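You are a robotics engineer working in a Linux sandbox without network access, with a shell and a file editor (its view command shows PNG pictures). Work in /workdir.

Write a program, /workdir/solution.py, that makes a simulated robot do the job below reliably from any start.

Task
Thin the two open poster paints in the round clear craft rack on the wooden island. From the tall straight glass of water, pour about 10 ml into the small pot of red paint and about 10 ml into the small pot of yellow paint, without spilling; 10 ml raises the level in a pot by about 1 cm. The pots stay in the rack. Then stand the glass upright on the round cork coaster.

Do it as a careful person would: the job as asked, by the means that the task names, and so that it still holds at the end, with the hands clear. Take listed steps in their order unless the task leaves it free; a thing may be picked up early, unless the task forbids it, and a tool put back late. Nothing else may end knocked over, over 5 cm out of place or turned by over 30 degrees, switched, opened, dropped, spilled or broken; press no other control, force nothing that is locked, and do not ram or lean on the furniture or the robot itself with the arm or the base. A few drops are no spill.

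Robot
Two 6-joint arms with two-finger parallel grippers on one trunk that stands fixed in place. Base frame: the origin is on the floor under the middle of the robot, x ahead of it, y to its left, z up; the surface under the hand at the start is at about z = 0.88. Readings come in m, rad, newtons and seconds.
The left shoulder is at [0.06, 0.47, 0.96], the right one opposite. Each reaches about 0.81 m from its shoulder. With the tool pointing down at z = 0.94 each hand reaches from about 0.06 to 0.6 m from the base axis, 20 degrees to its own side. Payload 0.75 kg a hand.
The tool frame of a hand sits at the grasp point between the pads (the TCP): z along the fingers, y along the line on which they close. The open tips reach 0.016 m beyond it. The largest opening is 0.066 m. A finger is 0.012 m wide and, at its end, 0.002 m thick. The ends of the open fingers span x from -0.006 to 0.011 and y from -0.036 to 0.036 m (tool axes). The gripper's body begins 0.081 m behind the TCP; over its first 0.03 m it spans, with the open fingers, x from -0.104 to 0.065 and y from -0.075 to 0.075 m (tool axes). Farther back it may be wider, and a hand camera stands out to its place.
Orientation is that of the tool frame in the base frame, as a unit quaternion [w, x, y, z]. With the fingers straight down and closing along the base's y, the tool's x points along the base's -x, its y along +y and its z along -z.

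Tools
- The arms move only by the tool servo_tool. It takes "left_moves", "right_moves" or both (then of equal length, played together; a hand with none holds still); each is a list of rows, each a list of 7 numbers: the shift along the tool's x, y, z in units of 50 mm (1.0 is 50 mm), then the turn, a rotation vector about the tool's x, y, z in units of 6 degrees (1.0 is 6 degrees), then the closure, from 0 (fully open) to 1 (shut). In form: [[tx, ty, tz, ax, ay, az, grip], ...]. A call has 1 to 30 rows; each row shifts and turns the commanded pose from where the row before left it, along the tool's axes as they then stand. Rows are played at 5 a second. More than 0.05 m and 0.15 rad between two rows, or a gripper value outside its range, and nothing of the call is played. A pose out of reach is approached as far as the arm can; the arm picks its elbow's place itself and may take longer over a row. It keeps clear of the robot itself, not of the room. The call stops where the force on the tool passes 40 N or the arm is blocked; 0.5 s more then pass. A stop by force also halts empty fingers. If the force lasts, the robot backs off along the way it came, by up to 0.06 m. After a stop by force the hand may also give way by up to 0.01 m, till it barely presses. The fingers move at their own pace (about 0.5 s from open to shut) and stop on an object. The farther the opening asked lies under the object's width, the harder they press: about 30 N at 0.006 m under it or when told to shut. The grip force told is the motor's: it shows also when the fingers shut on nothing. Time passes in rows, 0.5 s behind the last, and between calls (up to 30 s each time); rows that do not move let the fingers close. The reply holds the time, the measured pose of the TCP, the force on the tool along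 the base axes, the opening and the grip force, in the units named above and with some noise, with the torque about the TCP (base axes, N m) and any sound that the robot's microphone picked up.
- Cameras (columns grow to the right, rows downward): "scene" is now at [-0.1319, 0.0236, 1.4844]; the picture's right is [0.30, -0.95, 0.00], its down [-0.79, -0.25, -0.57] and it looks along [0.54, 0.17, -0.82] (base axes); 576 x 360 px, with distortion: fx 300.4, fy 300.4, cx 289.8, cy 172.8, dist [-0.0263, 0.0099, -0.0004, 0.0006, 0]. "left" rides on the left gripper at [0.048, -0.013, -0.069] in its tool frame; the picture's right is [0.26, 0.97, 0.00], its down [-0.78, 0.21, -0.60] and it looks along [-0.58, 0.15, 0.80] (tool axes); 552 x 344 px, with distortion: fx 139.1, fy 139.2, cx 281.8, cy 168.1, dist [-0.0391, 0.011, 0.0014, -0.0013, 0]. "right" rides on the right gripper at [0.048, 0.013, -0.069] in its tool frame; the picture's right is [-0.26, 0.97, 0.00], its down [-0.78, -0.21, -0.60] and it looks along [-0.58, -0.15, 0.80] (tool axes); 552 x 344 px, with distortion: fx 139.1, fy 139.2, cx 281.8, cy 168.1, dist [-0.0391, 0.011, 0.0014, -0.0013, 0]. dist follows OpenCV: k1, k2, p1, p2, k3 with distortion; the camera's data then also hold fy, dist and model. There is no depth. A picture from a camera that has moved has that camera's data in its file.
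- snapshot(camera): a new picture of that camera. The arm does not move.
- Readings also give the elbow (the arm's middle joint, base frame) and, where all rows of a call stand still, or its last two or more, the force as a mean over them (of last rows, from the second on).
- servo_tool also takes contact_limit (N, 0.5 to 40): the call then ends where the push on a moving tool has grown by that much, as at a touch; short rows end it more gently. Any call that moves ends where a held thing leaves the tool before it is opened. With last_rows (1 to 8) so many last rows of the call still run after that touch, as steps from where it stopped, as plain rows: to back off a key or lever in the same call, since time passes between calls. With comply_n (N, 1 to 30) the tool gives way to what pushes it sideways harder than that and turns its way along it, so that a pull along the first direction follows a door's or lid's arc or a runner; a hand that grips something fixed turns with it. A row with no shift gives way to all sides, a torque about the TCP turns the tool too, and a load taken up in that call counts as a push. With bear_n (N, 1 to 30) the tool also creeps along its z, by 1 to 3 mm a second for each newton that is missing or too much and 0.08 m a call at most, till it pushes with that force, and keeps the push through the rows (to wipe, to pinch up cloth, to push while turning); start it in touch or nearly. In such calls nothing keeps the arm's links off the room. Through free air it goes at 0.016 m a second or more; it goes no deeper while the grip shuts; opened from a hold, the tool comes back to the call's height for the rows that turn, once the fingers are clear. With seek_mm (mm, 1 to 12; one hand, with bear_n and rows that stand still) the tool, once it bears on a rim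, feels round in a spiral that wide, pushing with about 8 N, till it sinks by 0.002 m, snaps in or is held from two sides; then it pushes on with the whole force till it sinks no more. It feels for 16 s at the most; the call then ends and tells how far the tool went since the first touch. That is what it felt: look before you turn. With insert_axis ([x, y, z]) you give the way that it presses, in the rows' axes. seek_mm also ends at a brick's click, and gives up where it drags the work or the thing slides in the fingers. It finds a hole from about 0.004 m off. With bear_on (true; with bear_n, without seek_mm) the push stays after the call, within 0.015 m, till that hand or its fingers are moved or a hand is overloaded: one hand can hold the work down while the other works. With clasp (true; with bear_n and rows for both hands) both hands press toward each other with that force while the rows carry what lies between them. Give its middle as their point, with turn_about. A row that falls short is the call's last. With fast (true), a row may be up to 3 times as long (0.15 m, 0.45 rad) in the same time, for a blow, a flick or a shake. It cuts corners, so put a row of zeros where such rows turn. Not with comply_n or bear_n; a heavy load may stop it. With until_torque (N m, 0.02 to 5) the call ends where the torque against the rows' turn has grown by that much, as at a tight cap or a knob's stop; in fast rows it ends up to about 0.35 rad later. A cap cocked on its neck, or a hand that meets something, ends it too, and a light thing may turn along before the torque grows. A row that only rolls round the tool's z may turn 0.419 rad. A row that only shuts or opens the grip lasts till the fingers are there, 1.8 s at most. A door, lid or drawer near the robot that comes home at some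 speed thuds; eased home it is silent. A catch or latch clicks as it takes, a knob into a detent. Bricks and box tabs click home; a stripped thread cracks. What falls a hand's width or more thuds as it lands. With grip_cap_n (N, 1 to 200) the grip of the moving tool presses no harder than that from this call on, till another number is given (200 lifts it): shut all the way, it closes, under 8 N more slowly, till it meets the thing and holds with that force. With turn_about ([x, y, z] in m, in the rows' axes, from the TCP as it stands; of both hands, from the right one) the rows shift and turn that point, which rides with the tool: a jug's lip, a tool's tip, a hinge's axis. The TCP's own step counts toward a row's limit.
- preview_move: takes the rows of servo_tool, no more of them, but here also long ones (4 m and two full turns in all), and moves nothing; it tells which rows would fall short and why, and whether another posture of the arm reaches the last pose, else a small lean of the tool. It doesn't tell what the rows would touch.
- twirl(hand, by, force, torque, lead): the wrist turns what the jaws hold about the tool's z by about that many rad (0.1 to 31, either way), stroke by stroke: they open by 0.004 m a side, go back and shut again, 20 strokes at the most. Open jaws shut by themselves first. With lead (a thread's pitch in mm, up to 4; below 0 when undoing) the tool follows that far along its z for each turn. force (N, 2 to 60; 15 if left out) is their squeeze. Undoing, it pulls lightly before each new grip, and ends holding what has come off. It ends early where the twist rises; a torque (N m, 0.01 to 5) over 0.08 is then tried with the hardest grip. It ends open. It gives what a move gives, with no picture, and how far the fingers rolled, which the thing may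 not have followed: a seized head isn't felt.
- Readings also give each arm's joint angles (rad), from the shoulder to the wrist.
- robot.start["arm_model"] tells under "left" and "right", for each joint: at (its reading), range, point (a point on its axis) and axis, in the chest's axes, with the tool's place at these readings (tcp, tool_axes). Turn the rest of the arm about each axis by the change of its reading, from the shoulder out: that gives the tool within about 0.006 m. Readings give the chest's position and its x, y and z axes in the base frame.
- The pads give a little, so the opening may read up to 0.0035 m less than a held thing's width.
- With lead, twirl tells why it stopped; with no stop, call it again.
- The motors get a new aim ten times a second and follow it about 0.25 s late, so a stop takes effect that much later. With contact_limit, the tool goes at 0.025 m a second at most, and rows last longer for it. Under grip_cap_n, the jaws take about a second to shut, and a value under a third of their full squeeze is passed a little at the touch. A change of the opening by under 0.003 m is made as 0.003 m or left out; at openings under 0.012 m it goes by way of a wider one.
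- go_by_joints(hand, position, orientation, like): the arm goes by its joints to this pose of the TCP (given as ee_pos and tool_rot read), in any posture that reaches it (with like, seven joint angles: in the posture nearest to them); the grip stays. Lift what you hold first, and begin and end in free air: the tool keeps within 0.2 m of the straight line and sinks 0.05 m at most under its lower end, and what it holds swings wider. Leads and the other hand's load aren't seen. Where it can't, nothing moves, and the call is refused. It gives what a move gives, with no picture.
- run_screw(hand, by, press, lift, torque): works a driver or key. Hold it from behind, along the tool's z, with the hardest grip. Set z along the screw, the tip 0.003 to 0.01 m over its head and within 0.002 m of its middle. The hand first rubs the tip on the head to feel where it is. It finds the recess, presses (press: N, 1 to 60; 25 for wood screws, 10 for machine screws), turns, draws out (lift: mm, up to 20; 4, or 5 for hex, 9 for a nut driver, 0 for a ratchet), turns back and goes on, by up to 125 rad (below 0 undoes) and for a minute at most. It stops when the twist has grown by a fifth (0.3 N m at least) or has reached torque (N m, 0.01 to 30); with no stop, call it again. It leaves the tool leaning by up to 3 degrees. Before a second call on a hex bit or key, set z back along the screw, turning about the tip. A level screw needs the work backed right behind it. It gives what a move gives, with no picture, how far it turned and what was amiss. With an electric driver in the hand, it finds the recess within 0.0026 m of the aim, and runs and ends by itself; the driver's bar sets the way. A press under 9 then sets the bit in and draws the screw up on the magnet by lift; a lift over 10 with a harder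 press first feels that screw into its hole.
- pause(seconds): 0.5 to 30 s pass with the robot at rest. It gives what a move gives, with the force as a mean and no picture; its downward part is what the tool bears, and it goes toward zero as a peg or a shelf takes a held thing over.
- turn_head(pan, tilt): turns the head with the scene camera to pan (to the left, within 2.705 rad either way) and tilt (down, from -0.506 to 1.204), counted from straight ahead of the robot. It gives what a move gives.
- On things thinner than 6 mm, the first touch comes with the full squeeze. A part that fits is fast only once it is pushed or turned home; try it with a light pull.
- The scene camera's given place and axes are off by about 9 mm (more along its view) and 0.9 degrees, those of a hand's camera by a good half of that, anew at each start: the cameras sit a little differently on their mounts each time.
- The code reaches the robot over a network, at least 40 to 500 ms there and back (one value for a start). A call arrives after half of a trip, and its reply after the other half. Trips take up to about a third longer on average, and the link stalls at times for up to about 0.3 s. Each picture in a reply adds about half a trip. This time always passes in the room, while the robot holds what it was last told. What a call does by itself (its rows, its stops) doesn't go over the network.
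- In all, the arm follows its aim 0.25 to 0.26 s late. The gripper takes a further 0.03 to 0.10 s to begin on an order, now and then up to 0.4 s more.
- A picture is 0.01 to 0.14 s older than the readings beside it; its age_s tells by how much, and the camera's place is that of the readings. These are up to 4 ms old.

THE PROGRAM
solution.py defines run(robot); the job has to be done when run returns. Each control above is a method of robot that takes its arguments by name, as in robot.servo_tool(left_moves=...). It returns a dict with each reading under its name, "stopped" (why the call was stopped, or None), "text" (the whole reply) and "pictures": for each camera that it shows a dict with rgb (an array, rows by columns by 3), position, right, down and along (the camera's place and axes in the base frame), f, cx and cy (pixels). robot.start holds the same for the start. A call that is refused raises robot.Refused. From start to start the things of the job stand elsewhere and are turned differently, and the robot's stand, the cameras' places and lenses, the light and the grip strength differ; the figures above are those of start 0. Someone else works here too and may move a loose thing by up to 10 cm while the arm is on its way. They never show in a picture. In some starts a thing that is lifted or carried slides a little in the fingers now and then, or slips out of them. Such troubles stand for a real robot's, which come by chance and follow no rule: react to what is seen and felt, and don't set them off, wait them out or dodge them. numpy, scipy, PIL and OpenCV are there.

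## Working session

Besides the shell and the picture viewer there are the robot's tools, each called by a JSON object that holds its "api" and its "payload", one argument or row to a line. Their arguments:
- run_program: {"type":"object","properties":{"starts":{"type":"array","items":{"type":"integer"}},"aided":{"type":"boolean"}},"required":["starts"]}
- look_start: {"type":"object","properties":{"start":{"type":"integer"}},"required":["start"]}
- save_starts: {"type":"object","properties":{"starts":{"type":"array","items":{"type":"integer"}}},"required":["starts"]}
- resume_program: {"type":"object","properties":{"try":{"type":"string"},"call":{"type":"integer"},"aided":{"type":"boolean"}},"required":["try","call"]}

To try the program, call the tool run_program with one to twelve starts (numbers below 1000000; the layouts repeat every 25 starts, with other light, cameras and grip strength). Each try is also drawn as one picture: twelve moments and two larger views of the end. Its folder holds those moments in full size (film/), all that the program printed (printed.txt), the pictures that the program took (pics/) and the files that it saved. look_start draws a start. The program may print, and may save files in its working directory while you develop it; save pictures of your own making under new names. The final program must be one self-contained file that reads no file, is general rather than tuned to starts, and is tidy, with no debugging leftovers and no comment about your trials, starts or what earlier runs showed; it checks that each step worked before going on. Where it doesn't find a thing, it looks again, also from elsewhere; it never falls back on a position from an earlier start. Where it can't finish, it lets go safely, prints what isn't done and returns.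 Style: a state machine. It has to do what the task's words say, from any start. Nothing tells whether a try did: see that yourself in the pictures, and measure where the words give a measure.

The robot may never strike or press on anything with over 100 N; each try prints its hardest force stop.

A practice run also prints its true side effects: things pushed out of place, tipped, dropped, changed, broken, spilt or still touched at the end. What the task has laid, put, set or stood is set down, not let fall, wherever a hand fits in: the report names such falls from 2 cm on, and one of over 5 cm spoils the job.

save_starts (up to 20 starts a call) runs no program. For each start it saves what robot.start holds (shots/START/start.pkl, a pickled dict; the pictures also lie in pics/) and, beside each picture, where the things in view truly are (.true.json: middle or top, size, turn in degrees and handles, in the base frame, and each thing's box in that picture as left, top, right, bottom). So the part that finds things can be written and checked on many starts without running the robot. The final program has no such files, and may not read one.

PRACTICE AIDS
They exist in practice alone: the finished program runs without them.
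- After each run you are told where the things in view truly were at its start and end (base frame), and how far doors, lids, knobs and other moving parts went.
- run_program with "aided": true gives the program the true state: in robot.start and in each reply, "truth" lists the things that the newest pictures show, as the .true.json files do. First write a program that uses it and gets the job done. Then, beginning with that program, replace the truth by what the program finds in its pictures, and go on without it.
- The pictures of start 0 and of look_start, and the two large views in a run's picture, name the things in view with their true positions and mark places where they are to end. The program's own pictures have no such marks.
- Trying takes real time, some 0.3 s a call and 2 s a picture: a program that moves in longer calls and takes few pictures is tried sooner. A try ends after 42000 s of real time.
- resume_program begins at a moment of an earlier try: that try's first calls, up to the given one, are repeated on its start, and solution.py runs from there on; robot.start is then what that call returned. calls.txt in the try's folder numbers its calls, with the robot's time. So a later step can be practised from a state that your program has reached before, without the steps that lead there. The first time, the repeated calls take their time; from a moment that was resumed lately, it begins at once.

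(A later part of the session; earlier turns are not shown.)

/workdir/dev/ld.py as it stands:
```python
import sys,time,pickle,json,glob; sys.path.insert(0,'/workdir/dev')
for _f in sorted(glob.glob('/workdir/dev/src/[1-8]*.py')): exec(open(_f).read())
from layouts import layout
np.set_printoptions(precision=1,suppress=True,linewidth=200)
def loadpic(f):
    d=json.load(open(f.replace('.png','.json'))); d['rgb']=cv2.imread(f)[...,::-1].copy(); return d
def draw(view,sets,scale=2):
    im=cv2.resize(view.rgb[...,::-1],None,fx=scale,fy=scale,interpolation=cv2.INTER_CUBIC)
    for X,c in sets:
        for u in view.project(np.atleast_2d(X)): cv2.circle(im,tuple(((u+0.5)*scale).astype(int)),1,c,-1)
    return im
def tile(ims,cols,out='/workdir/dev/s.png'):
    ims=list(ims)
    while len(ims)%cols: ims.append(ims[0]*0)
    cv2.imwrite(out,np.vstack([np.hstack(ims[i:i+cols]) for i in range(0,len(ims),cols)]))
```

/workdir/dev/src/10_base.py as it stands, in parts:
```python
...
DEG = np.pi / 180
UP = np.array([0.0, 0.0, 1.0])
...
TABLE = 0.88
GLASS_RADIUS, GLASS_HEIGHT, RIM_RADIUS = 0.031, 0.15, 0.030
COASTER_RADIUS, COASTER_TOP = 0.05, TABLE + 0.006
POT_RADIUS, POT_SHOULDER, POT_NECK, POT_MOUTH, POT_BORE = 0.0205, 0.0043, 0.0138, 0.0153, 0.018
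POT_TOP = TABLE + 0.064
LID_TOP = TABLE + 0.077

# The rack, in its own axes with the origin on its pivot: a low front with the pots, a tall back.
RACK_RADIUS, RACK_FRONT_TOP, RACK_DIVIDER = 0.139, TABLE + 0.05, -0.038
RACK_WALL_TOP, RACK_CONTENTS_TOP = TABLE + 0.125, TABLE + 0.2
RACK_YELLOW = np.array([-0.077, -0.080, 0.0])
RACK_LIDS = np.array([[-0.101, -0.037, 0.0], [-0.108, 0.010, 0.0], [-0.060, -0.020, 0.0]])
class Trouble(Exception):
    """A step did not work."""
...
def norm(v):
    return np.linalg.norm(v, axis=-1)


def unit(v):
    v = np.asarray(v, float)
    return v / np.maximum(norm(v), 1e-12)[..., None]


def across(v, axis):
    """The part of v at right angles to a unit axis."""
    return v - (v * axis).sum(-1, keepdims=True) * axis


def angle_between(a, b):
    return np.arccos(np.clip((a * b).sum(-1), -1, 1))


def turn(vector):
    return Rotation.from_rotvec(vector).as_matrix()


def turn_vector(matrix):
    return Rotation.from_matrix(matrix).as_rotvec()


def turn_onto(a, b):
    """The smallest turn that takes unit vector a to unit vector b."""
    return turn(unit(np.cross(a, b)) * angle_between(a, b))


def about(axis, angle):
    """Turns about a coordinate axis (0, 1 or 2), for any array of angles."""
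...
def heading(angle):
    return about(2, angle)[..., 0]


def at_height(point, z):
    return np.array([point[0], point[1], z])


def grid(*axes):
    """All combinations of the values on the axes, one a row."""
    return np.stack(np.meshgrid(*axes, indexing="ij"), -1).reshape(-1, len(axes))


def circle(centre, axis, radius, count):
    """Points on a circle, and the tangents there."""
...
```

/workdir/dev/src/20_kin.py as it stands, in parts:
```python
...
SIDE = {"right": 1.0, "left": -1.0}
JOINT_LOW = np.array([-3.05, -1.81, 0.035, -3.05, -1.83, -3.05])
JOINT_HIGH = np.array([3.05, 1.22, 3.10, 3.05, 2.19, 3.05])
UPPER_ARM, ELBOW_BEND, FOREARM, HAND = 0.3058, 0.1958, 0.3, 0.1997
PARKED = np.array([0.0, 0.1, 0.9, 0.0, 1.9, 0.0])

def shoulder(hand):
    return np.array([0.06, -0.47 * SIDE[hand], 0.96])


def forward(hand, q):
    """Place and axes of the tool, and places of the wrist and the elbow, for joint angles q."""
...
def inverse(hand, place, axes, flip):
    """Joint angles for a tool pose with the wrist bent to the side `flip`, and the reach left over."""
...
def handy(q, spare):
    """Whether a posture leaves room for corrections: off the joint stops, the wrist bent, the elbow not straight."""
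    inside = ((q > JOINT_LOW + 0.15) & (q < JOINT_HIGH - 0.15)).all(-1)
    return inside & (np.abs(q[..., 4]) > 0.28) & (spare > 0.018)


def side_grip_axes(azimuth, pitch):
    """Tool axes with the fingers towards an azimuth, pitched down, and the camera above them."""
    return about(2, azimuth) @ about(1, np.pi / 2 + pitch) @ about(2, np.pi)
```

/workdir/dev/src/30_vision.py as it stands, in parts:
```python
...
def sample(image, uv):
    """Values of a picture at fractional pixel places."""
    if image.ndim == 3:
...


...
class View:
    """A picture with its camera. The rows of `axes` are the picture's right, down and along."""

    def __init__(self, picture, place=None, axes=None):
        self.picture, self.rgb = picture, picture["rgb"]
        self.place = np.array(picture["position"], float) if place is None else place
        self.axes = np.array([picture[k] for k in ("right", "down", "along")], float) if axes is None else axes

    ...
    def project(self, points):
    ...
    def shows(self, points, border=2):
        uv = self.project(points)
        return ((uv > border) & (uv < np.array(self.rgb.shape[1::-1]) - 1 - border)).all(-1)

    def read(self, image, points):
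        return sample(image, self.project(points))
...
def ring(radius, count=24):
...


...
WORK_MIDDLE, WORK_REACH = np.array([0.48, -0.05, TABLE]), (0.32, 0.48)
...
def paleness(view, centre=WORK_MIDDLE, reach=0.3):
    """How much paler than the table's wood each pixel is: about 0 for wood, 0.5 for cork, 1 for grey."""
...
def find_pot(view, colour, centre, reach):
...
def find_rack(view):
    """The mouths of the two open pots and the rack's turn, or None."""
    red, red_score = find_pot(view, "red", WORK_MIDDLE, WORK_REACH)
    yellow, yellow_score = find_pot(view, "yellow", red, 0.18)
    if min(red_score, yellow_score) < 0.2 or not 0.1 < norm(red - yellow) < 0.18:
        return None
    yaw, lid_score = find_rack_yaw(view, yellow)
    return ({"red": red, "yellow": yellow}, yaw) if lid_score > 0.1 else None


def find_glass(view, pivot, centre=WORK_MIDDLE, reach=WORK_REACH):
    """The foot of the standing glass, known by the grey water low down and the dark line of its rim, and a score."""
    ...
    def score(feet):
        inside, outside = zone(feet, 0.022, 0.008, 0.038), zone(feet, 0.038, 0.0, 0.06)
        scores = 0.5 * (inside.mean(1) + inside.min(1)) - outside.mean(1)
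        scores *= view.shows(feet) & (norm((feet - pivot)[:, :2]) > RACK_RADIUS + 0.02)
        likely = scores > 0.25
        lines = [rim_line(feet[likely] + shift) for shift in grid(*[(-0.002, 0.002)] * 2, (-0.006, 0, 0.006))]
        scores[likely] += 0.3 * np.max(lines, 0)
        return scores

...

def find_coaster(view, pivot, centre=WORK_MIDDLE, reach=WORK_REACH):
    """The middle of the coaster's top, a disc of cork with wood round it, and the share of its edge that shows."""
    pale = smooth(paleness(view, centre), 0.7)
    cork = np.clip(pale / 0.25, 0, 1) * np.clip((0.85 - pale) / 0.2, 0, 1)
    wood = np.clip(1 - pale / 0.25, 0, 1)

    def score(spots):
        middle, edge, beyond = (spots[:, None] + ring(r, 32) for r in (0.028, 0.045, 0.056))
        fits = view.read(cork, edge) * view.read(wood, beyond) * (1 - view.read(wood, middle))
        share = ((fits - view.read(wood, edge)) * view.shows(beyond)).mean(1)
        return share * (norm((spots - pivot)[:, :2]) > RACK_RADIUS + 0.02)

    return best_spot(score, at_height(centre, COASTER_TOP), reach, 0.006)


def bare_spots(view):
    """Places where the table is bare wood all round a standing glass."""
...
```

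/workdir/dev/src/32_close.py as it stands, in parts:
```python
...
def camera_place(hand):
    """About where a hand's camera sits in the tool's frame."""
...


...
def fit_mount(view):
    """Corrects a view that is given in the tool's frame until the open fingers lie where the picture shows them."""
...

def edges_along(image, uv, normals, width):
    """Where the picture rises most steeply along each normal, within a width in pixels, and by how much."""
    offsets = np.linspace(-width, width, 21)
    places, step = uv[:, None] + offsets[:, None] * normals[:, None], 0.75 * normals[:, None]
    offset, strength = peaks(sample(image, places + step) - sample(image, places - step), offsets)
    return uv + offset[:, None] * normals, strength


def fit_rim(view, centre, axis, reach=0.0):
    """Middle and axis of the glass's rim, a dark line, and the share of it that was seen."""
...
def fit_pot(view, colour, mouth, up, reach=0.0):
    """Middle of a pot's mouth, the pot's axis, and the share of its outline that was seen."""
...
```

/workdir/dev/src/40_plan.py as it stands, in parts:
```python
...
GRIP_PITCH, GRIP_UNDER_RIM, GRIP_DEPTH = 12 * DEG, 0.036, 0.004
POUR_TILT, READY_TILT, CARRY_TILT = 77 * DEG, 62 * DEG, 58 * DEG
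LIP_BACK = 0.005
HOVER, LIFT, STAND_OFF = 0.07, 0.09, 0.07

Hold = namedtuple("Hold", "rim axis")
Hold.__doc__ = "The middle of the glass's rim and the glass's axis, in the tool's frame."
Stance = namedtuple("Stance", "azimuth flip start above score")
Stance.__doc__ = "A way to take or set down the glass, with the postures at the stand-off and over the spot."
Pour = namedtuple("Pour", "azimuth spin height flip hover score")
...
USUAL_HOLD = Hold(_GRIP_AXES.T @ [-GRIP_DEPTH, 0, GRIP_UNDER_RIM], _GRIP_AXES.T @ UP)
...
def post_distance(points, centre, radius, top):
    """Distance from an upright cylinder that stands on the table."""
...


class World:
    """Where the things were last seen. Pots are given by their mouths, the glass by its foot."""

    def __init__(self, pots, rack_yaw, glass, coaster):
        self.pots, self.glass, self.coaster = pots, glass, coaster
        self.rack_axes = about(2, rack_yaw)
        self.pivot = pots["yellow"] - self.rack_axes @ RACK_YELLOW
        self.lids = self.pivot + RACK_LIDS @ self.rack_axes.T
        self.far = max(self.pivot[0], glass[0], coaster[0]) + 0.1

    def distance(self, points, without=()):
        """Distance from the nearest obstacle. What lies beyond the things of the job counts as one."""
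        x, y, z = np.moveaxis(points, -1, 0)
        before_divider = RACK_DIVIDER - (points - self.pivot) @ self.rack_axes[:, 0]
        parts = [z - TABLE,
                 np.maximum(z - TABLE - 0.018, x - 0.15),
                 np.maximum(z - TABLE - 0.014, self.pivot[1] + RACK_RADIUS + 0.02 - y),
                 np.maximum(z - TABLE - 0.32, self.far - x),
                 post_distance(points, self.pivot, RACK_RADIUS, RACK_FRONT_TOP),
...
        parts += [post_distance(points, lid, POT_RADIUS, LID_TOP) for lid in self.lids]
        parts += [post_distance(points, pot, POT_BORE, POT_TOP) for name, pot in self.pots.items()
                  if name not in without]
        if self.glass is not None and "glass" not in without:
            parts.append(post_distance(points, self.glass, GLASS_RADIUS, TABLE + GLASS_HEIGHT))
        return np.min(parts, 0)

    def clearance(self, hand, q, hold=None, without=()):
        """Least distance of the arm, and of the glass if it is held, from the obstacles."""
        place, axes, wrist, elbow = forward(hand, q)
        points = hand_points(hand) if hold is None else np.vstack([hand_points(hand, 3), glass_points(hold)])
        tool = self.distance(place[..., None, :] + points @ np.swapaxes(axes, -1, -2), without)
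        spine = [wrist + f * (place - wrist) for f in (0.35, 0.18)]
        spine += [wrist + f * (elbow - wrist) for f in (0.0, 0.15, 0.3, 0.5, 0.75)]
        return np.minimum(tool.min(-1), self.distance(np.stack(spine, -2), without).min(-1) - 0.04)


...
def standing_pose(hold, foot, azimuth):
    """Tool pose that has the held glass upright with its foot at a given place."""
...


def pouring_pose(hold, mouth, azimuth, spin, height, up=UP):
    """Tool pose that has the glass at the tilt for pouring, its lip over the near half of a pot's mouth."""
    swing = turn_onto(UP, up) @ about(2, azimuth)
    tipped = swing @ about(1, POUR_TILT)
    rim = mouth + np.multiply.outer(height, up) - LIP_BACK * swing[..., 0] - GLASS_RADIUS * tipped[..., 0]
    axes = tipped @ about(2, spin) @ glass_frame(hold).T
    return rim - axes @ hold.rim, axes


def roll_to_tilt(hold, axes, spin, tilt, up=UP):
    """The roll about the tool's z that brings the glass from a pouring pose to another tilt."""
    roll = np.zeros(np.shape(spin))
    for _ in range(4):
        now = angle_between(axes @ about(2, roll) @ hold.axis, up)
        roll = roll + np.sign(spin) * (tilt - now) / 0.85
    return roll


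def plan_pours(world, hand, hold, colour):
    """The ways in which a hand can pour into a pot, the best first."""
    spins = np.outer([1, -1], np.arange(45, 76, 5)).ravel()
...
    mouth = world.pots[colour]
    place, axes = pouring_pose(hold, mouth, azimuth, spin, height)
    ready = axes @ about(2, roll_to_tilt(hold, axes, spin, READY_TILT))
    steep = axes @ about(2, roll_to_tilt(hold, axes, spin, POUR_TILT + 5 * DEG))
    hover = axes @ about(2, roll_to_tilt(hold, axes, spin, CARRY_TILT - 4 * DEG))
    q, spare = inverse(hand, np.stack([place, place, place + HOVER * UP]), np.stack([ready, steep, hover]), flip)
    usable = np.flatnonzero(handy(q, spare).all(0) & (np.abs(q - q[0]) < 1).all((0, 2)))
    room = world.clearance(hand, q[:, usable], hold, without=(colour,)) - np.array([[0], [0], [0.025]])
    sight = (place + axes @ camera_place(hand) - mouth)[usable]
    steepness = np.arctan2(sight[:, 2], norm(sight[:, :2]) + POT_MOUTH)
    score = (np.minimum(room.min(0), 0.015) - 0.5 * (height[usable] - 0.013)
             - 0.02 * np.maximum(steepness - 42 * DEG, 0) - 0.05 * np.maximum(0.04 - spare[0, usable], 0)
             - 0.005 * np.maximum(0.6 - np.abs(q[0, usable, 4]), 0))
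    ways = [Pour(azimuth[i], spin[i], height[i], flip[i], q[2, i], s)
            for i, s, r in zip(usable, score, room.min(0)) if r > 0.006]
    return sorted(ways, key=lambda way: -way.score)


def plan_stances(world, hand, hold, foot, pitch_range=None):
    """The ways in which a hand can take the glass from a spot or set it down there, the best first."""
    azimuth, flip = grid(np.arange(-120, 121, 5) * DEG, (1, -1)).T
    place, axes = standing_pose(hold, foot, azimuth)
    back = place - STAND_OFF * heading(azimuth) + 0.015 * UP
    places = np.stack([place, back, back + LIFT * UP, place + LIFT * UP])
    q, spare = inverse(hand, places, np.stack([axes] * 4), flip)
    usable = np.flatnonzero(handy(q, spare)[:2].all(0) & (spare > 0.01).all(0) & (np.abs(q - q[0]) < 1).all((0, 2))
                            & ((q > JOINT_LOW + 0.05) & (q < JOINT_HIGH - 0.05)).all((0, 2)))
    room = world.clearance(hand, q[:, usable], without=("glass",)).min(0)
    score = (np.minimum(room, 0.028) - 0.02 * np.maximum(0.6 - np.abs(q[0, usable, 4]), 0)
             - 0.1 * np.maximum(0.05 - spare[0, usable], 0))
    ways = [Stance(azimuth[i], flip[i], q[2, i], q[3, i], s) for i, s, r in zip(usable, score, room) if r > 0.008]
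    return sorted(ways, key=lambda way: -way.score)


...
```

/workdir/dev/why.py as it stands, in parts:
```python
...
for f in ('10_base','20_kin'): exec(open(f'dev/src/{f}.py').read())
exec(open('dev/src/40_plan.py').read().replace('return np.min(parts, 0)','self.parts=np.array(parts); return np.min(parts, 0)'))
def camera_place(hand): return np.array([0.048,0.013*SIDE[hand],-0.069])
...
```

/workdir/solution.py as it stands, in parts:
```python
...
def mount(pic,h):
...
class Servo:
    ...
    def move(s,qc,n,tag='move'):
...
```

View /workdir/dev/s.png

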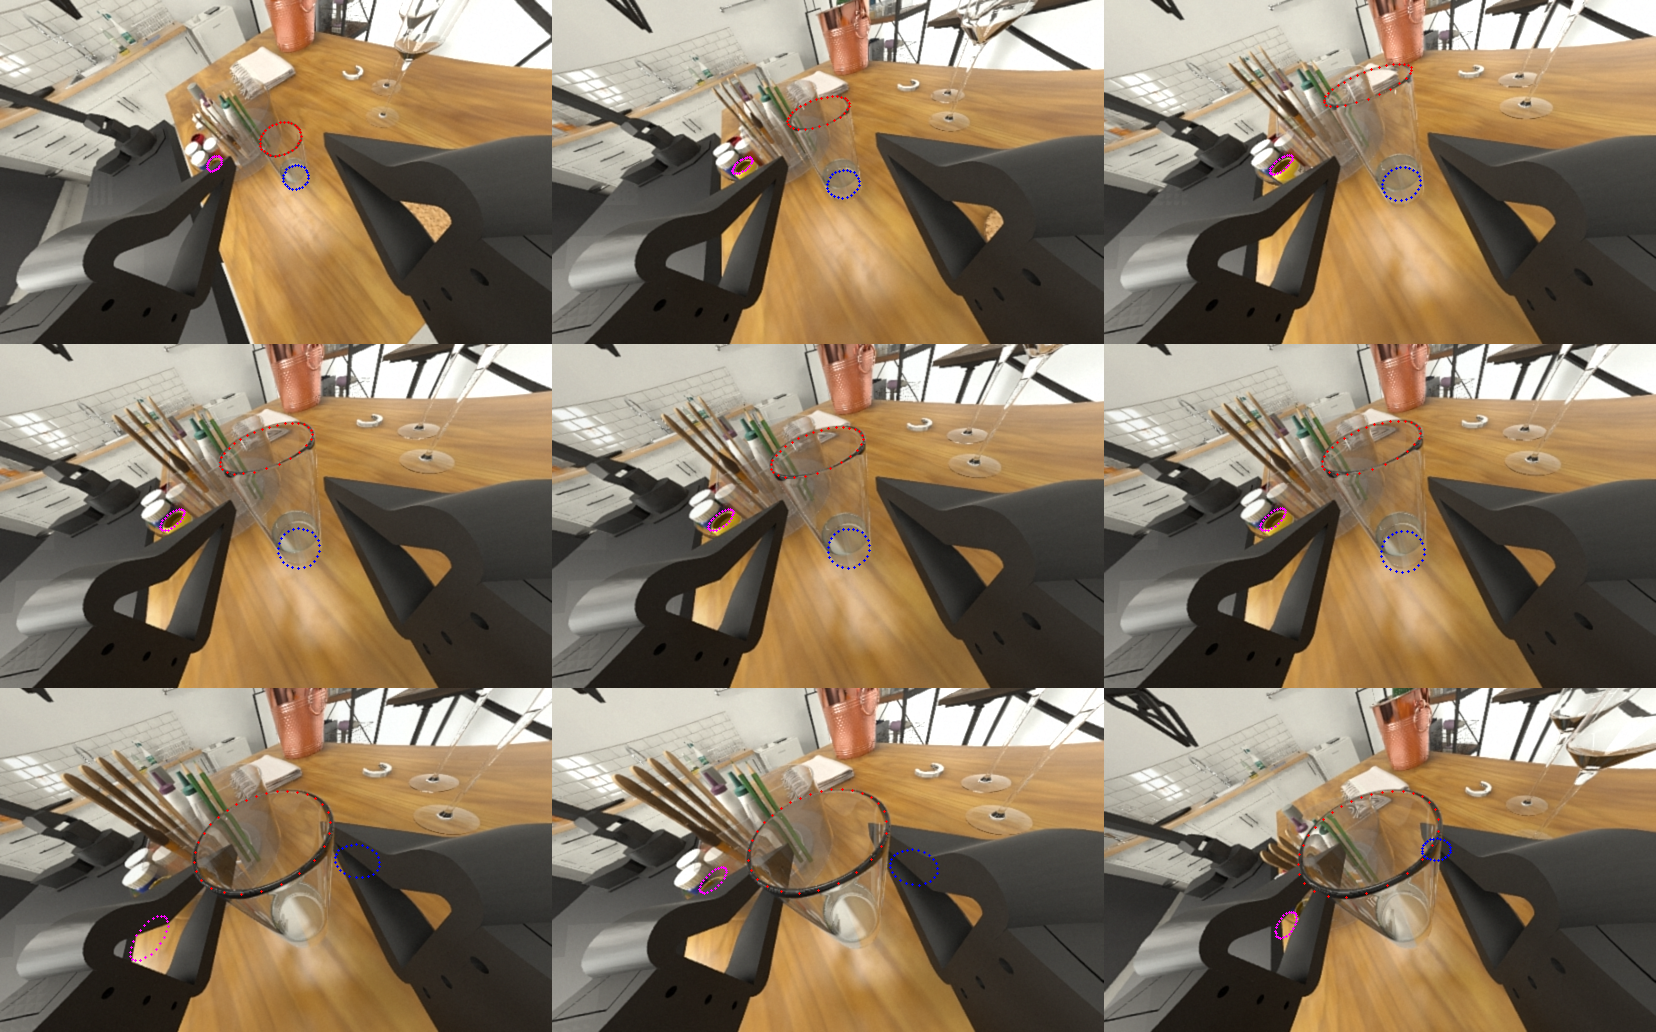

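```bash
cd /workdir; python - <<'E'
s=open('dev/src/30_vision.py').read()
s=s.replace('''    def __init__(self, picture, place=None, axes=None):
        self.picture, self.rgb = picture, picture["rgb"]
''','''    def __init__(self, picture, place=None, axes=None, hidden=None):
        self.picture, self.rgb, self.hidden = picture, picture["rgb"], hidden
''')
s=s.replace('''        uv = self.project(points)
        return ((uv > border) & (uv < np.array(self.rgb.shape[1::-1]) - 1 - border)).all(-1)
''','''        uv = self.project(points)
        inside = ((uv > border) & (uv < np.array(self.rgb.shape[1::-1]) - 1 - border)).all(-1)
        return inside if self.hidden is None else inside & (sample(self.hidden, uv) < 0.5)
''')
s=s.replace("scores *= view.shows(feet) &","scores *= view.shows(feet + 0.03 * UP) &")
s=s.replace('''        middle, edge, beyond = (spots[:, None] + ring(r, 32) for r in (0.028, 0.045, 0.056))''','''        middle, edge, beyond = (spots[:, None] + ring(r, 32) for r in (0.03, 0.046, 0.055))''')
s=s.replace("* view.shows(beyond)).mean(1)","* (view.shows(beyond) & view.shows(edge))).mean(1)")
s=s.replace('''def find_coaster(''','''def water_shows(view, rim, axis):
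    """Whether there is grey water where a glass with this rim would have it."""
    points = circle(rim - (GLASS_HEIGHT - 0.03) * axis, axis, 0.015, 12)[0]
    return np.median(view.read(paleness(view, at_height(rim, TABLE)), points)) > 0.25


def find_coaster(''')
s=s.replace('''    return ({"red": red, "yellow": yellow}, yaw) if lid_score > 0.1 else None''','''    note("rack", red_score, yellow_score, lid_score, yaw)
    return ({"red": red, "yellow": yellow}, yaw) if lid_score > 0.1 else None''')
open('dev/src/30_vision.py','w').write(s)

s=open('dev/src/32_close.py').read()
s=s.replace('''def edges_along(''','''def finger_mask(view):
    """The pixels that the fingers cover, for a view given in the tool's frame."""
    mask = np.zeros(view.rgb.shape[:2], np.uint8)
    outline = np.array([[-40, 43, -60], [-23, 35, -45], [-1, 29.5, 17], [9, 29.5, 17], [10, 36, 17], [26, 58, -45]])
    for side in (1, -1):
        uv = view.project(outline * [1e-3, side * 1e-3, 1e-3])
        corners = [[side * 2000, uv[-1, 1]], [side * 2000, 2000], [uv[0, 0], 2000]]
        cv2.fillPoly(mask, [np.vstack([uv, corners]).astype(np.int32)], 1)
    return mask.astype(np.float32)


def edges_along(''')
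open('dev/src/32_close.py','w').write(s)

s=open('dev/src/40_plan.py').read()
a=s.index('def plan_stances'); 
s=s[:a]+'''def plan_stances(world, hand, hold, foot):
    """The ways in which a hand can take the glass from a spot or set it down there, the best first."""
    azimuth, flip = grid(np.arange(-120, 121, 5) * DEG, (1, -1)).T
    place, axes = standing_pose(hold, foot, azimuth)
    places = np.stack([place, stand_off(place, azimuth, STAND_OFF), place + LIFT * UP])
    q, spare = inverse(hand, places, np.stack([axes] * 3), flip)
    usable = np.flatnonzero(handy(q, spare).all(0) & (np.abs(q - q[0]) < 1).all((0, 2)))
    room = world.clearance(hand, q[:, usable], without=("glass",)).min(0)
    score = (np.minimum(room, 0.024) - 0.02 * np.maximum(0.6 - np.abs(q[0, usable, 4]), 0)
             - 0.1 * np.maximum(0.05 - spare[0, usable], 0))
    ways = [Stance(azimuth[i], flip[i], q[1, i], q[2, i], s) for i, s, r in zip(usable, score, room) if r > 0.006]
    return sorted(ways, key=lambda way: -way.score)


def effort(a, b):
    """How long the way between two postures is. Bending the wrist over to its other side counts extra."""
    return norm((a - b) * [1.5, 1.5, 1.0, 0.6, 0.8, 0.5]) + 1.0 * (a[..., 4] * b[..., 4] < 0)


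def same_winding(a, b):
    """Whether the wrist gets from one posture to the other without turning the glass over."""
    return abs(a[3] + a[5] - b[3] - b[5]) < np.pi


def plan_route(world, hand, hold, start, goal):
    """Postures that lead from start to goal on straight lines in joint space, or None."""
    ends = np.stack([start, goal])
    end_places, end_room = forward(hand, ends)[0], world.clearance(hand, ends, hold)
    most_tilt = CARRY_TILT
    if hold is not None:
        most_tilt = max(most_tilt, angle_between(forward(hand, ends)[1] @ hold.axis, UP).max() + DEG)

    def free(a, b):
        a, b = np.broadcast_arrays(np.atleast_2d(a), np.atleast_2d(b))
        q = a[:, None] + np.linspace(0, 1, 22)[1:-1, None] * (b - a)[:, None]
        places, axes = forward(hand, q)[:2]
        ok = np.ones(len(q), bool) if hold is None else angle_between(axes @ hold.axis, UP).max(1) < most_tilt
        near_ends = (end_room - 0.008 + 0.2 * norm(places[ok][:, :, None] - end_places)).min(-1)
        ok[ok] = (world.clearance(hand, q[ok], hold) > np.minimum(near_ends, ROUTE_MARGIN)).all(1)
        return ok

    if free(start, goal)[0]:
        return [goal]
    rng = np.random.default_rng(0)
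    for spread in (0.12, 0.25, 0.5):
        vias = start + rng.uniform(-0.1, 1.1, (400, 1)) * (goal - start) + spread * rng.normal(size=(400, 6))
        vias -= [0, 0.15, 0.1, 0, 0, 0]
        vias = vias[((vias > JOINT_LOW + 0.15) & (vias < JOINT_HIGH - 0.15)).all(1)
                    & (vias[:, 2] > 0.55) & (vias[:, 2] < 2.5) & (np.abs(vias[:, 4]) > 0.25)]
        vias = vias[world.clearance(hand, vias, hold) > ROUTE_MARGIN]
        vias = vias[np.argsort(effort(start, vias) + effort(vias, goal))[:100]]
        out, home = free(start, vias), free(vias, goal)
        if (out & home).any():
            return [vias[out & home][0], goal]
        for via in vias[out][:6]:
            onward = vias[home][free(via, vias[home])]
            if len(onward):
                return [via, onward[0], goal]
    return None


'''
s=s.replace('HOVER, LIFT, STAND_OFF = 0.07, 0.09, 0.07','HOVER_UP, HOVER_BACK, LIFT, STAND_OFF = 0.12, 0.035, 0.1, 0.07\nROUTE_MARGIN = 0.05')
s=s.replace('"azimuth flip start above score"','"azimuth flip before above score"')
s=s.replace('''def pouring_pose(''','''def stand_off(place, azimuth, distance):
    """A place on the slightly falling line along which the fingers come to the glass."""
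    return place + distance * (0.2 * UP - heading(azimuth))


def pouring_pose(''')
a=s.index('def plan_pours'); b=s.index('def plan_stances')
s=s[:a]+'''def tilted(hold, axes, spin, tilt, up=UP):
    """The axes of a pouring pose, rolled about the tool's z until the glass has another tilt."""
    for _ in range(4):
        axes = axes @ about(2, np.sign(spin) * (tilt - angle_between(axes @ hold.axis, up)) / 0.85)
    return axes


def plan_pours(world, hand, hold, colour):
    """The ways in which a hand can pour into a pot, the best first."""
    spins = np.outer([1, -1], np.arange(45, 76, 5)).ravel()
    azimuth, spin, height, flip = grid(np.arange(-120, 121, 4) * DEG, spins * DEG, (0.013, 0.017, 0.021), (1, -1)).T
    mouth = world.pots[colour]
    place, axes = pouring_pose(hold, mouth, azimuth, spin, height)
    tilts = (READY_TILT, POUR_TILT - 6 * DEG, POUR_TILT + 4 * DEG, READY_TILT, HOVER_TILT)
    places = [place] * 3 + [place + 0.03 * UP, place + HOVER_UP * UP - HOVER_BACK * heading(azimuth)]
    q, spare = inverse(hand, np.stack(places), np.stack([tilted(hold, axes, spin, t) for t in tilts]), flip)
    usable = np.flatnonzero(handy(q, spare)[:4].all(0) & (spare[4] > 0.004) & (np.abs(q - q[0]) < 1).all((0, 2)))
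    room = world.clearance(hand, q[:4, usable], hold, without=(colour, "glass")).min(0)
    sight = (place + axes @ camera_place(hand) - mouth)[usable]
    steepness = np.arctan2(sight[:, 2], norm(sight[:, :2]) + POT_MOUTH)
    score = (np.minimum(room, 0.014) - 0.4 * (height[usable] - 0.013)
             - 0.02 * np.maximum(steepness - 42 * DEG, 0) - 0.05 * np.maximum(0.04 - spare[0, usable], 0)
             - 0.005 * np.maximum(0.6 - np.abs(q[0, usable, 4]), 0))
    ways = [Pour(azimuth[i], spin[i], height[i], flip[i], q[4, i], s)
            for i, s, r in zip(usable, score, room) if r > 0.002]
    return sorted(ways, key=lambda way: -way.score)


'''+s[b:]
a=s.index('def roll_to_tilt'); b=s.index('def tilted'); s=s[:a]+s[b:]
s=s.replace('POUR_TILT, READY_TILT, CARRY_TILT = 77 * DEG, 62 * DEG, 58 * DEG','POUR_TILT, READY_TILT, CARRY_TILT, HOVER_TILT = 77 * DEG, 62 * DEG, 58 * DEG, 55 * DEG')
a=s.index('class World'); b=s.index('    def distance')
s=s[:a]+'''class World:
    """Where the things were last seen. Pots are given by their mouths, the glass by its foot.

    The head's camera and each arm have errors of their own, so `shift` moves everything
    together to where a hand's camera finds one of the things.
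    """

    def __init__(self, pots, rack_yaw):
        self.pots, self.glass, self.coaster = pots, None, None
        self.rack_axes = about(2, rack_yaw)
        self.pivot = at_height(pots["yellow"] - self.rack_axes @ RACK_YELLOW, TABLE)
        self.offset, self.far = np.zeros(3), self.pivot[0] + 0.1

    def shift(self, by):
        self.offset, self.pivot, self.far = self.offset + by, self.pivot + by, self.far + by[0]
        self.pots = {colour: pot + by for colour, pot in self.pots.items()}
        self.glass, self.coaster = (None if thing is None else thing + by for thing in (self.glass, self.coaster))

'''+s[b:]
a=s.index('    def distance'); b=s.index('    def clearance')
s=s[:a]+'''    def distance(self, points, without=()):
        """Distance from the nearest obstacle. What lies beyond the things of the job counts as one."""
        points = points - self.offset[2] * UP
        x, y, z = np.moveaxis(points, -1, 0)
        far = max([self.far] + [thing[0] + 0.1 for thing in (self.glass, self.coaster) if thing is not None])
        before_divider = RACK_DIVIDER - (points - self.pivot) @ self.rack_axes[:, 0]
        parts = [z - TABLE,
                 np.maximum(z - TRUNK_TOP, x - self.offset[0] - TRUNK_FRONT),
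                 np.maximum(z - LOOSE_LID_TOP, self.pivot[1] + RACK_RADIUS + 0.02 - y),
                 np.maximum(z - TALL_THINGS_TOP, far - x),
                 post_distance(points, self.pivot, RACK_RADIUS, RACK_FRONT_TOP),
                 np.maximum(post_distance(points, self.pivot, RACK_RADIUS, RACK_WALL_TOP), before_divider),
                 np.maximum(post_distance(points, self.pivot, RACK_RADIUS + 0.004, RACK_CONTENTS_TOP),
                            before_divider + 0.01)]
        parts += [post_distance(points, self.pivot + self.rack_axes @ lid, POT_RADIUS, LID_TOP) for lid in RACK_LIDS]
        parts += [post_distance(points, pot, POT_BORE, POT_TOP) for colour, pot in self.pots.items()
                  if colour not in without]
        if self.glass is not None and "glass" not in without:
            parts.append(post_distance(points, self.glass, GLASS_RADIUS, TABLE + GLASS_HEIGHT))
        return np.min(parts, 0)

'''+s[b:]
s=s.replace("self.offset, self.far = np.zeros(3), self.pivot[0] + 0.1","self.offset = np.zeros(3)").replace("self.offset, self.pivot, self.far = self.offset + by, self.pivot + by, self.far + by[0]","self.offset, self.pivot = self.offset + by, self.pivot + by").replace("far = max([self.far] + [thing[0] + 0.1 for thing in (self.glass, self.coaster) if thing is not None])","far = 0.1 + max(thing[0] for thing in (self.pivot, self.glass, self.coaster) if thing is not None)")
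open('dev/src/40_plan.py','w').write(s)
s=open('dev/src/10_base.py').read()
s=s.replace("LID_TOP = TABLE + 0.077\n","LID_TOP, LOOSE_LID_TOP, TALL_THINGS_TOP = TABLE + 0.077, TABLE + 0.014, TABLE + 0.32\nTRUNK_FRONT, TRUNK_TOP = 0.15, TABLE + 0.015\n")
open('dev/src/10_base.py','w').write(s)
s=open('dev/src/20_kin.py').read()
s=s.replace("PARKED = np.array([0.0, 0.1, 0.9, 0.0, 1.9, 0.0])","PARKED = np.array([0.0, -0.2, 1.15, 0.0, 1.9, 0.0])")
open('dev/src/20_kin.py','w').write(s)
E
cat > dev/src/50_arm.py <<'E'
# ---------------------------------------------------------------- moving an arm

class Arm:
    """One arm with its camera.

    The joints are soft and stick: each stays anywhere in a band round its aim and is dragged
    along by the band's edge. The bands' middles are learnt from the readings, and aims are set off by them.
    """

    HALF_BAND = np.array([3.5, 13, 5, 4, 4, 5]) * 1e-3

    def __init__(self, robot, hand):
        self.robot, self.hand = robot, hand
        self.grip, self.sag = 0.0, np.zeros(6)
        self.read(robot.start)
        self.aim = self.q
        seen = View(robot.start["pictures"][hand])
        self.mount = View(seen.picture, (seen.place - self.place) @ self.axes, seen.axes @ self.axes)
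        self.fingers, self.calibrated = None, False

    def read(self, reply):
        self.time = reply["t"]
        self.q = np.delete(np.array(reply[self.hand + "_joint angles"], float), 2)
        self.place, self.axes = forward(self.hand, self.q)[:2]
        self.gap = reply[self.hand + "_finger_gap"]

    def solve(self, place, axes):
        """The posture for a tool pose that is nearest to the present one."""
        postures = [inverse(self.hand, place, axes, flip)[0] for flip in (1, -1)]
        postures = [self.q + (q - self.q + np.pi) % (2 * np.pi) - np.pi for q in postures]
        return min(postures, key=lambda q: np.abs(q - self.q).sum())

    def play(self, aims):
        """Sends the aims as rows of the servo tool."""
        for first in range(0, len(aims), 30):
            part, before = aims[first:first + 30], self.q
            places, axes = forward(self.hand, np.vstack([self.aim, part]))[:2]
            shifts = np.einsum("nji,nj->ni", axes[:-1], np.diff(places, axis=0))
            turns = turn_vector(np.swapaxes(axes[:-1], 1, 2) @ axes[1:])
            rows = np.column_stack([shifts / 0.05, turns / (6 * DEG), np.full(len(part), self.grip)])
            reply = self.robot.servo_tool(**{self.hand + "_moves": rows.tolist()})
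            self.read(reply)
            self.aim = self.solve(places[-1], axes[-1])
            astray = norm(self.place - places[-1]) > 0.06 or norm(turn_vector(self.axes.T @ axes[-1])) > 0.2
            note("play", self.hand, len(part), self.q, (self.q - self.aim) * 1e3, self.gap, reply["stopped"])
            if reply["stopped"] or astray:
                self.aim = self.q
                raise Trouble(f"the {self.hand} arm was stopped ({reply['stopped'] or 'it fell behind its aim'})")
            lag, moved = self.q - self.aim, np.sign(self.q - before) * (np.abs(self.q - before) > 0.0025)
            still = np.clip(self.sag, lag - self.HALF_BAND, lag + self.HALF_BAND)
            self.sag = np.clip(np.where(moved, lag + moved * self.HALF_BAND, still), -0.06, 0.06)

    def follow(self, path):
        """Moves along a path of postures. Joints that are to move take up their play in the first row."""
        way = path[-1] - self.q
        lag = np.where(np.abs(way) > 0.002, self.sag - np.sign(way) * self.HALF_BAND, self.q - self.aim)
        self.play(path - np.clip(lag, -0.07, 0.07))

    def eased(self, posture_at, pace):
        """Rows for a path given as a function of 0..1, starting and ending gently. pace 1 is a brisk move."""
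        q = posture_at(np.linspace(0, 1, 21))
        places, axes = forward(self.hand, q)[:2]
        need = max(norm(np.diff(places, axis=0)).max() / 0.03, np.abs(np.diff(q, axis=0)).max() / 0.13,
                   norm(turn_vector(np.swapaxes(axes[:-1], 1, 2) @ axes[1:])).max() / 0.11)
        s = np.linspace(0, 1, max(3, int(np.ceil(20 * 1.5 * need / pace))) + 1)[1:]
        return posture_at(s * s * (3 - 2 * s))

    def travel(self, route, pace=1.0):
        """Goes through postures on straight lines in joint space."""
        for goal in route:
            start = self.q
            self.follow(self.eased(lambda s: start + np.outer(s, goal - start), pace))
            if np.abs(self.q - goal).max() > 0.4:
                raise Trouble(f"the {self.hand} wrist took another posture than planned")

    def glide(self, place, axes, pace=0.3):
        """Moves the tool to a pose on a straight line."""
        start, start_axes, rotation = self.place, self.axes, turn_vector(self.axes.T @ axes)

        def posture_at(shares):
            return np.array([self.solve(start + s * (place - start), start_axes @ turn(s * rotation)) for s in shares])

        self.follow(self.eased(posture_at, pace))

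    def settle(self, place, axes, tries=3, pace=0.3):
        """Glides to a pose and corrects what the joints leave over."""
        for _ in range(tries):
            if norm(self.place - place) < 0.0015 and norm(turn_vector(self.axes.T @ axes)) < 0.015:
                break
            self.glide(place, axes, pace)

    def roll(self, angle):
        """Turns the last joint alone, as quickly as the rows allow."""
        count = int(np.ceil(abs(angle) / 0.14))
        self.play(self.aim + np.outer(np.arange(1, count + 1) / count, [0, 0, 0, 0, 0, SIDE[self.hand] * angle]))

    def set_grip(self, closure):
        self.grip = closure
        self.play(np.tile(self.aim, (4, 1)))

    def look(self):
        """A new picture of the hand's camera. The first one, with open fingers, corrects the camera's mount."""
        picture = self.robot.snapshot(camera=self.hand)["pictures"][self.hand]
        if not self.calibrated:
            self.mount, self.calibrated = fit_mount(View(picture, self.mount.place, self.mount.axes)), True
            self.fingers = finger_mask(self.mount)
            note("mount", self.hand, self.mount.place * 1e3)
        return View(picture, self.place + self.axes @ self.mount.place, self.mount.axes @ self.axes.T, self.fingers)


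E
cat > dev/src/60_job.py <<'E'
# ---------------------------------------------------------------- the job

HEAD_POSES = ((-0.05, 0.85), (-0.4, 0.75), (0.3, 0.9), (-0.15, 0.6), (-0.2, 1.1))
GLASS_SEEN, COASTER_SEEN, RIM_SEEN, POT_SEEN = 0.62, 0.35, 0.1, 0.35
MOST_TROUBLES = 10


class Job:
    """The state machine. Each state is a method that returns the next state, or None at the end.

    survey -> choose -> take -> choose -> aim -> pour -> choose -> ... -> set_on_coaster -> finish

    Where one arm does not reach both the glass and the next place, hand_over stands the glass
    on the table for the other one. A state that raises Trouble leads to recover.
    """

    def __init__(self, robot):
        self.robot = robot
        self.arms = {hand: Arm(robot, hand) for hand in SIDE}
        self.world, self.bare = None, []
        self.arm, self.hold, self.up = None, None, UP
        self.to_thin, self.pourers, self.gauges, self.missed = ["red", "yellow"], {}, {}, []
        self.way = self.mouth = self.pot_up = None
        self.on_coaster, self.troubles = False, 0

    def run(self):
        state = self.survey
        while state is not None:
            note("STATE", state.__name__)
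            try:
                state = state()
            except (Trouble, self.robot.Refused) as trouble:
                print(f"{state.__name__}: {trouble}")
                self.troubles += 1
                state = self.recover if self.troubles < MOST_TROUBLES else self.give_up

    # ------------------------------------------------------------ states

    def survey(self):
        """With both arms out of the way, finds the rack, the glass and the coaster with the head's camera."""
        for arm in self.arms.values():
            self.park(arm)
        known, self.world = self.world, None
        for view in self.head_views():
            rack = None if self.world else find_rack(view)
            if rack:
                self.world, self.bare = World(*rack), bare_spots(view)
            if self.world and self.world.glass is None:
                foot, score = find_glass(view, self.world.pivot)
                note("glass", foot, score)
                self.world.glass = foot if score > GLASS_SEEN else None
            if self.world and self.world.coaster is None:
                spot, score = find_coaster(view, self.world.pivot)
                note("coaster", spot, score)
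                self.world.coaster = spot if score > COASTER_SEEN else None
            if self.world and self.world.glass is not None and self.world.coaster is not None:
                return self.choose
        if self.world and self.world.glass is not None:
            return self.choose
        self.world = known
        raise Trouble("the rack or the standing glass was not found")

    def choose(self):
        """Decides which arm does what next."""
        hand = self.pourer(self.to_thin[0]) if self.to_thin else "right"
        if self.hold is None:
            self.arm = self.arms[hand]
            if self.stance_score(hand, self.world.glass) < 0.014:
                self.arm = max(self.arms.values(), key=lambda arm: self.stance_score(arm.hand, self.world.glass))
            return self.take
        if self.arm.hand != hand:
            return self.hand_over
        return self.aim if self.to_thin else self.set_on_coaster

    def take(self):
        """Takes the glass under its rim and lifts it."""
        arm, world = self.arm, self.world
        rim, axis = self.sight_glass(self.taking_stance())
        stance = self.taking_stance()
        self.go(arm, stance.before)
        for distance in (0.05, 0.037, 0.037, 0.037, 0.0):
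            rim, axis = self.standing_rim(rim, axis, 0.015)
            axes = turn_onto(UP, axis) @ standing_pose(USUAL_HOLD, world.glass, stance.azimuth)[1]
            place = rim - axes @ USUAL_HOLD.rim
            arm.settle(stand_off(place, stance.azimuth, distance), axes, tries=1 if distance else 2, pace=0.2)
        rim, axis = self.standing_rim(rim, axis, 0.006)
        if norm(rim - arm.place - arm.axes @ USUAL_HOLD.rim) > 0.01:
            raise Trouble("the glass is not between the fingers")
        self.hold = Hold((rim - arm.place) @ arm.axes, axis @ arm.axes)
        arm.set_grip(1.0)
        self.check_hold()
        self.up, self.on_coaster = arm.axes @ self.hold.axis, False
        world.shift((arm.place + arm.axes @ self.hold.rim - GLASS_HEIGHT * UP - world.glass) * UP)
        self.home, world.glass = world.glass - world.offset, None
        for rise in (0.025, LIFT - 0.025):
            arm.glide(arm.place + rise * UP, arm.axes)
            self.check_hold()
        return self.choose

    def aim(self):
        """Brings the glass, tilted short of pouring, to the pot, correcting by the pot's picture on the way down."""
        arm, colour = self.arm, self.to_thin[0]
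        way = self.pouring_way(colour)
        self.go(arm, way.hover)
        mouth, up = self.sight_pot(colour, way), UP
        self.world.shift(mouth - self.world.pots[colour])
        way = self.pouring_way(colour, near=way)
        for above in (0.06, 0.025, 0.008, 0.0, 0.0, 0.0, 0.0):
            place, axes = pouring_pose(self.hold, mouth, way.azimuth, way.spin, way.height + above, up)
            arm.settle(place, tilted(self.hold, axes, way.spin, READY_TILT, up), tries=1 if above else 2)
            view = self.check_hold()
            mouth, axis, seen = fit_pot(view, colour, mouth, up, 0.012)
            note("pot", colour, mouth * 1e3, axis[:2] / DEG, seen)
            if seen < POT_SEEN:
                raise Trouble(f"the {colour} pot was lost from sight")
            up = unit(up + axis)
            miss = self.lip_miss(way, mouth, up)
            note("miss", miss * 1e3)
            if above == 0 and norm(miss[:2]) < 0.002 and abs(miss[2]) < 0.0025:
                break
        if norm(miss) > 0.005:
            raise Trouble(f"the lip could not be brought over the {colour} pot")
        self.way, self.mouth, self.pot_up = way, mouth, up
        return self.pour

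POUR_STATE

    def hand_over(self):
        """Stands the glass on bare table where the other arm can take it."""
        arm, world = self.arm, self.world
        other = "left" if arm.hand == "right" else "right"
        spots = np.vstack([self.home, self.bare]) + world.offset
        clear = norm((spots - world.pivot)[:, :2]) > RACK_RADIUS + 0.065
        if world.coaster is not None:
            clear &= norm((spots - world.coaster)[:, :2]) > COASTER_RADIUS + 0.06
        clear &= (spots[:, 0] < world.pivot[0] + 0.03) & (spots[:, 1] < world.pivot[1])
        clear[0] = True
        spots = spots[clear]
        scores = [min(self.stance_score(hand, spot) for hand in (arm.hand, other)) - 0.01 * norm(spot - spots[0])
                  for spot in spots]
        foot = spots[np.argmax(scores)]
        note("relay", foot, max(scores), len(spots))
        if max(scores) < 0:
            raise Trouble("there is no bare place on the table that both arms reach")
        stance = self.setting_stance(foot)
        self.go(arm, stance.above)
        self.set_down(foot, stance)
        return self.survey

    def set_on_coaster(self):
        """Stands the glass on the middle of the coaster."""
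        arm, world = self.arm, self.world
        if world.coaster is None:
            self.find_coaster_again()
        stance = self.setting_stance(world.coaster)
        self.go(arm, stance.above)
        for reach, height in ((0.12, 0.07), (0.025, 0.035), (0.012, 0.03)):
            spot, score = find_coaster(self.check_hold(), world.pivot, world.coaster, reach, world.coaster[2])
            note("coaster", spot * 1e3, score)
            if score < 0.15:
                self.find_coaster_again()
                raise Trouble("the coaster is not under the glass")
            moved, world.coaster = norm(spot - world.coaster), spot
            if moved > 0.04:
                return self.set_on_coaster
            arm.settle(*self.upright_pose(spot + height * UP, stance.azimuth), tries=2)
        view = self.set_down(world.coaster, stance)
        spot, score = find_coaster(view, world.pivot, world.glass, 0.04, world.glass[2])
        note("placed", (spot - world.glass) * 1e3, score)
        if score > 0.15 and norm((spot - world.glass)[:2]) > 0.02:
            raise Trouble("the glass stands off the coaster's middle")
        self.on_coaster = True
        return self.finish

    def recover(self):
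        """Backs away from whatever went wrong and starts again from a fresh look."""
        arm = self.arm
        if self.hold is not None:
            self.rise()
            self.check_hold()
            return self.choose
        if arm is not None and arm.place[2] < TABLE + 0.19:
            arm.set_grip(0.0)
            arm.glide(arm.place - STAND_OFF * arm.axes[:, 2], arm.axes)
        return self.survey

    def give_up(self):
        """Sets the glass down where it came from, if it is still held."""
        try:
            if self.hold is not None:
                self.rise()
                foot = self.home + self.world.offset
                stance = self.setting_stance(foot)
                self.go(self.arm, stance.above)
                self.set_down(foot, stance)
        except (Trouble, self.robot.Refused) as trouble:
            print(f"give_up: {trouble}")
        return self.finish

    def finish(self):
        """Takes the hands away and tells what is not done."""
        for arm in self.arms.values():
            try:
                if self.hold is None or arm is not self.arm:
                    self.park(arm)
            except (Trouble, self.robot.Refused) as trouble:
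                print(f"finish: {trouble}")
        undone = [f"the {colour} paint has not got its 10 ml" for colour in self.missed + self.to_thin]
        undone += [] if self.on_coaster else ["the glass is not on the coaster"]
        print("Not done: " + "; ".join(undone) if undone else "Both paints are thinned and the glass is on the coaster.")

    # ------------------------------------------------------------ choices

    def pourer(self, colour):
        """The hand that pours into a pot: the right one, which also reaches the coaster, unless the left does far better."""
        if colour not in self.pourers:
            scores = {hand: max((way.score for way in plan_pours(self.world, hand, USUAL_HOLD, colour)), default=-1)
                      for hand in SIDE}
            note("pourer", colour, scores)
            if max(scores.values()) == -1:
                raise Trouble(f"neither arm reaches the {colour} pot")
            left_holds = self.hold is not None and self.arm.hand == "left"
            self.pourers[colour] = "right" if scores["right"] + (0.003 if left_holds else 0.007) > scores["left"] else "left"
        return self.pourers[colour]

    def stance_score(self, hand, foot):
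        return max((way.score for way in plan_stances(self.world, hand, USUAL_HOLD, foot)), default=-1)

    def taking_stance(self):
        """The stance for taking the glass that leaves the wrist wound the right way for the pours to come."""
        arm = self.arm
        pours = [plan_pours(self.world, arm.hand, USUAL_HOLD, colour) for colour in self.to_thin
                 if self.pourer(colour) == arm.hand]

        def worth(stance):
            total = stance.score - 0.001 * effort(arm.q, stance.before)
            for ways in pours:
                total += max((way.score - 0.002 * effort(stance.above, way.hover) for way in ways[:40]
                              if same_winding(stance.above, way.hover)), default=-0.03)
            return total

        stances = plan_stances(self.world, arm.hand, USUAL_HOLD, self.world.glass)
        if not stances:
            raise Trouble("the glass cannot be reached")
        note("stance", max(stances, key=worth))
        return max(stances, key=worth)

    def setting_stance(self, foot):
        arm = self.arm
        stances = [way for way in plan_stances(self.world, arm.hand, self.hold, foot) if same_winding(arm.q, way.above)]
        if not stances:
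            raise Trouble("the place for the glass cannot be reached")
        return max(stances, key=lambda way: way.score - 0.002 * effort(arm.q, way.above))

    def pouring_way(self, colour, near=None):
        arm = self.arm
        ways = [way for way in plan_pours(self.world, arm.hand, self.hold, colour) if same_winding(arm.q, way.hover)
                and (near is None or way.flip == near.flip and np.abs(way.hover - near.hover).max() < 0.5)]
        if not ways and near is None:
            self.pourers[colour] = "left" if arm.hand == "right" else "right"
            raise Trouble(f"the {arm.hand} arm has no clear way to the {colour} pot")
        way = max(ways, key=lambda way: way.score - 0.001 * effort(arm.q, way.hover), default=near)
        note("way", way.azimuth / DEG, way.spin / DEG, way.height, way.flip, way.score * 1e3)
        return way

    # ------------------------------------------------------------ looking

    def head_views(self):
        for pan, tilt in HEAD_POSES:
            self.robot.turn_head(pan=pan, tilt=tilt)
            yield View(self.robot.snapshot(camera="scene")["pictures"]["scene"])

    def find_coaster_again(self):
        """Looks for the coaster with the head's camera while the glass is held out of the way."""
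        arm, world = self.arm, self.world
        aside = [inverse(arm.hand, *standing_pose(self.hold, shoulder(arm.hand) + [0.36, 0, 0.1], azimuth), flip)[0]
                 for azimuth, flip in grid((-0.6, 0.6), (1, -1))]
        self.go(arm, min((q for q in aside if same_winding(arm.q, q)), key=lambda q: effort(arm.q, q)))
        for view in self.head_views():
            spot, score = find_coaster(view, world.pivot - world.offset)
            note("coaster again", spot, score)
            if score > COASTER_SEEN:
                world.coaster = spot + world.offset
                return
        raise Trouble("the coaster was not found")

    def sight_glass(self, stance):
        """Finds the glass anew from above with the hand's camera, and returns its rim and axis."""
        arm, world = self.arm, self.world
        looks = [inverse(arm.hand, world.glass + 0.26 * UP - back * heading(stance.azimuth),
                         side_grip_axes(stance.azimuth, pitch * DEG), stance.flip)
                 for back, pitch in ((0.13, 40), (0.11, 30), (0.09, 20), (0.07, 12))]
        looks = [q for q, spare in looks if spare > 0.01 and same_winding(q, stance.before) and q[2] < 2.6
                 and ((q > JOINT_LOW + 0.1) & (q < JOINT_HIGH - 0.1)).all() and world.clearance(arm.hand, q) > 0.035]
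        for look in looks[:2] or [stance.above]:
            self.go(arm, look)
            view = arm.look()
            foot, score = find_glass(view, world.pivot, world.glass, 0.14)
            rim, axis, seen = fit_rim(view, foot + GLASS_HEIGHT * UP, UP, 0.02)
            note("sight", (foot - world.glass) * 1e3, score, (rim - foot) * 1e3, axis[:2] / DEG, seen)
            if score > 0.5 and seen > RIM_SEEN:
                break
        else:
            raise Trouble("the hand's camera does not show the glass")
        foot = at_height(rim, world.glass[2])
        pot, score = find_pot(view, "yellow", world.pots["yellow"], 0.06)
        note("anchor", (pot - world.pots["yellow"]) * 1e3, score)
        if score > 0.25:
            world.shift((pot - world.pots["yellow"]) * [1, 1, 0])
        elif norm(foot - world.glass) < 0.045:
            world.shift(foot - world.glass)
        world.glass = foot
        return rim, axis

    def standing_rim(self, rim, axis, reach):
        """Rim and axis of the standing glass, measured anew."""
        view = self.arm.look()
        self.last_view = view
        rim, new_axis, seen = fit_rim(view, rim, axis, reach)
        note("rim", rim * 1e3, new_axis[:2] / DEG, seen, water_shows(view, rim, new_axis))
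        if seen < RIM_SEEN or angle_between(new_axis, UP) > 12 * DEG or not water_shows(view, rim, new_axis):
            raise Trouble("the glass does not stand where it was seen")
        self.world.glass = at_height(rim, self.world.glass[2])
        return rim, unit(axis + new_axis)

    def check_hold(self, view=None):
        """Makes sure that the glass is in the fingers and measures how it sits there. Returns the picture."""
        arm = self.arm
        if not 0.05 < arm.gap < 0.064:
            self.hold = None
            raise Trouble("the glass is not in the fingers")
        view = view or arm.look()
        for reach in (0.0, 0.012, 0.025):
            rim, axis, seen = fit_rim(view, arm.place + arm.axes @ self.hold.rim, arm.axes @ self.hold.axis, reach)
            note("hold", (rim - arm.place) @ arm.axes * 1e3, axis @ arm.axes / DEG, seen)
            if seen > 0.2:
                self.hold = Hold((rim - arm.place) @ arm.axes, axis @ arm.axes)
                return view
        raise Trouble("the rim of the held glass was not found")

    def sight_pot(self, colour, way):
        """The pot's mouth as the hand's camera finds it from high above."""
        arm = self.arm
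        start = arm.place
        for back in (0.0, 0.03, -0.02):
            arm.settle(start - back * heading(way.azimuth), arm.axes, tries=1)
            mouth, _, seen = fit_pot(self.check_hold(), colour, self.world.pots[colour], UP, 0.05)
            note("sight pot", (mouth - self.world.pots[colour]) * 1e3, seen)
            if seen > POT_SEEN:
                return mouth
        raise Trouble(f"the hand's camera does not show the {colour} pot")

    def lip_miss(self, way, mouth, up):
        """How far the lip would be from its planned place if the glass were now rolled to the tilt for pouring."""
        axes = tilted(self.hold, self.arm.axes, way.spin, POUR_TILT, up)
        axis = axes @ self.hold.axis
        lip = self.arm.place + axes @ self.hold.rim - GLASS_RADIUS * unit(across(up, axis))
        return lip - (mouth + way.height * up - LIP_BACK * unit(across(axis, up)))

    # ------------------------------------------------------------ moving

    def go(self, arm, goal):
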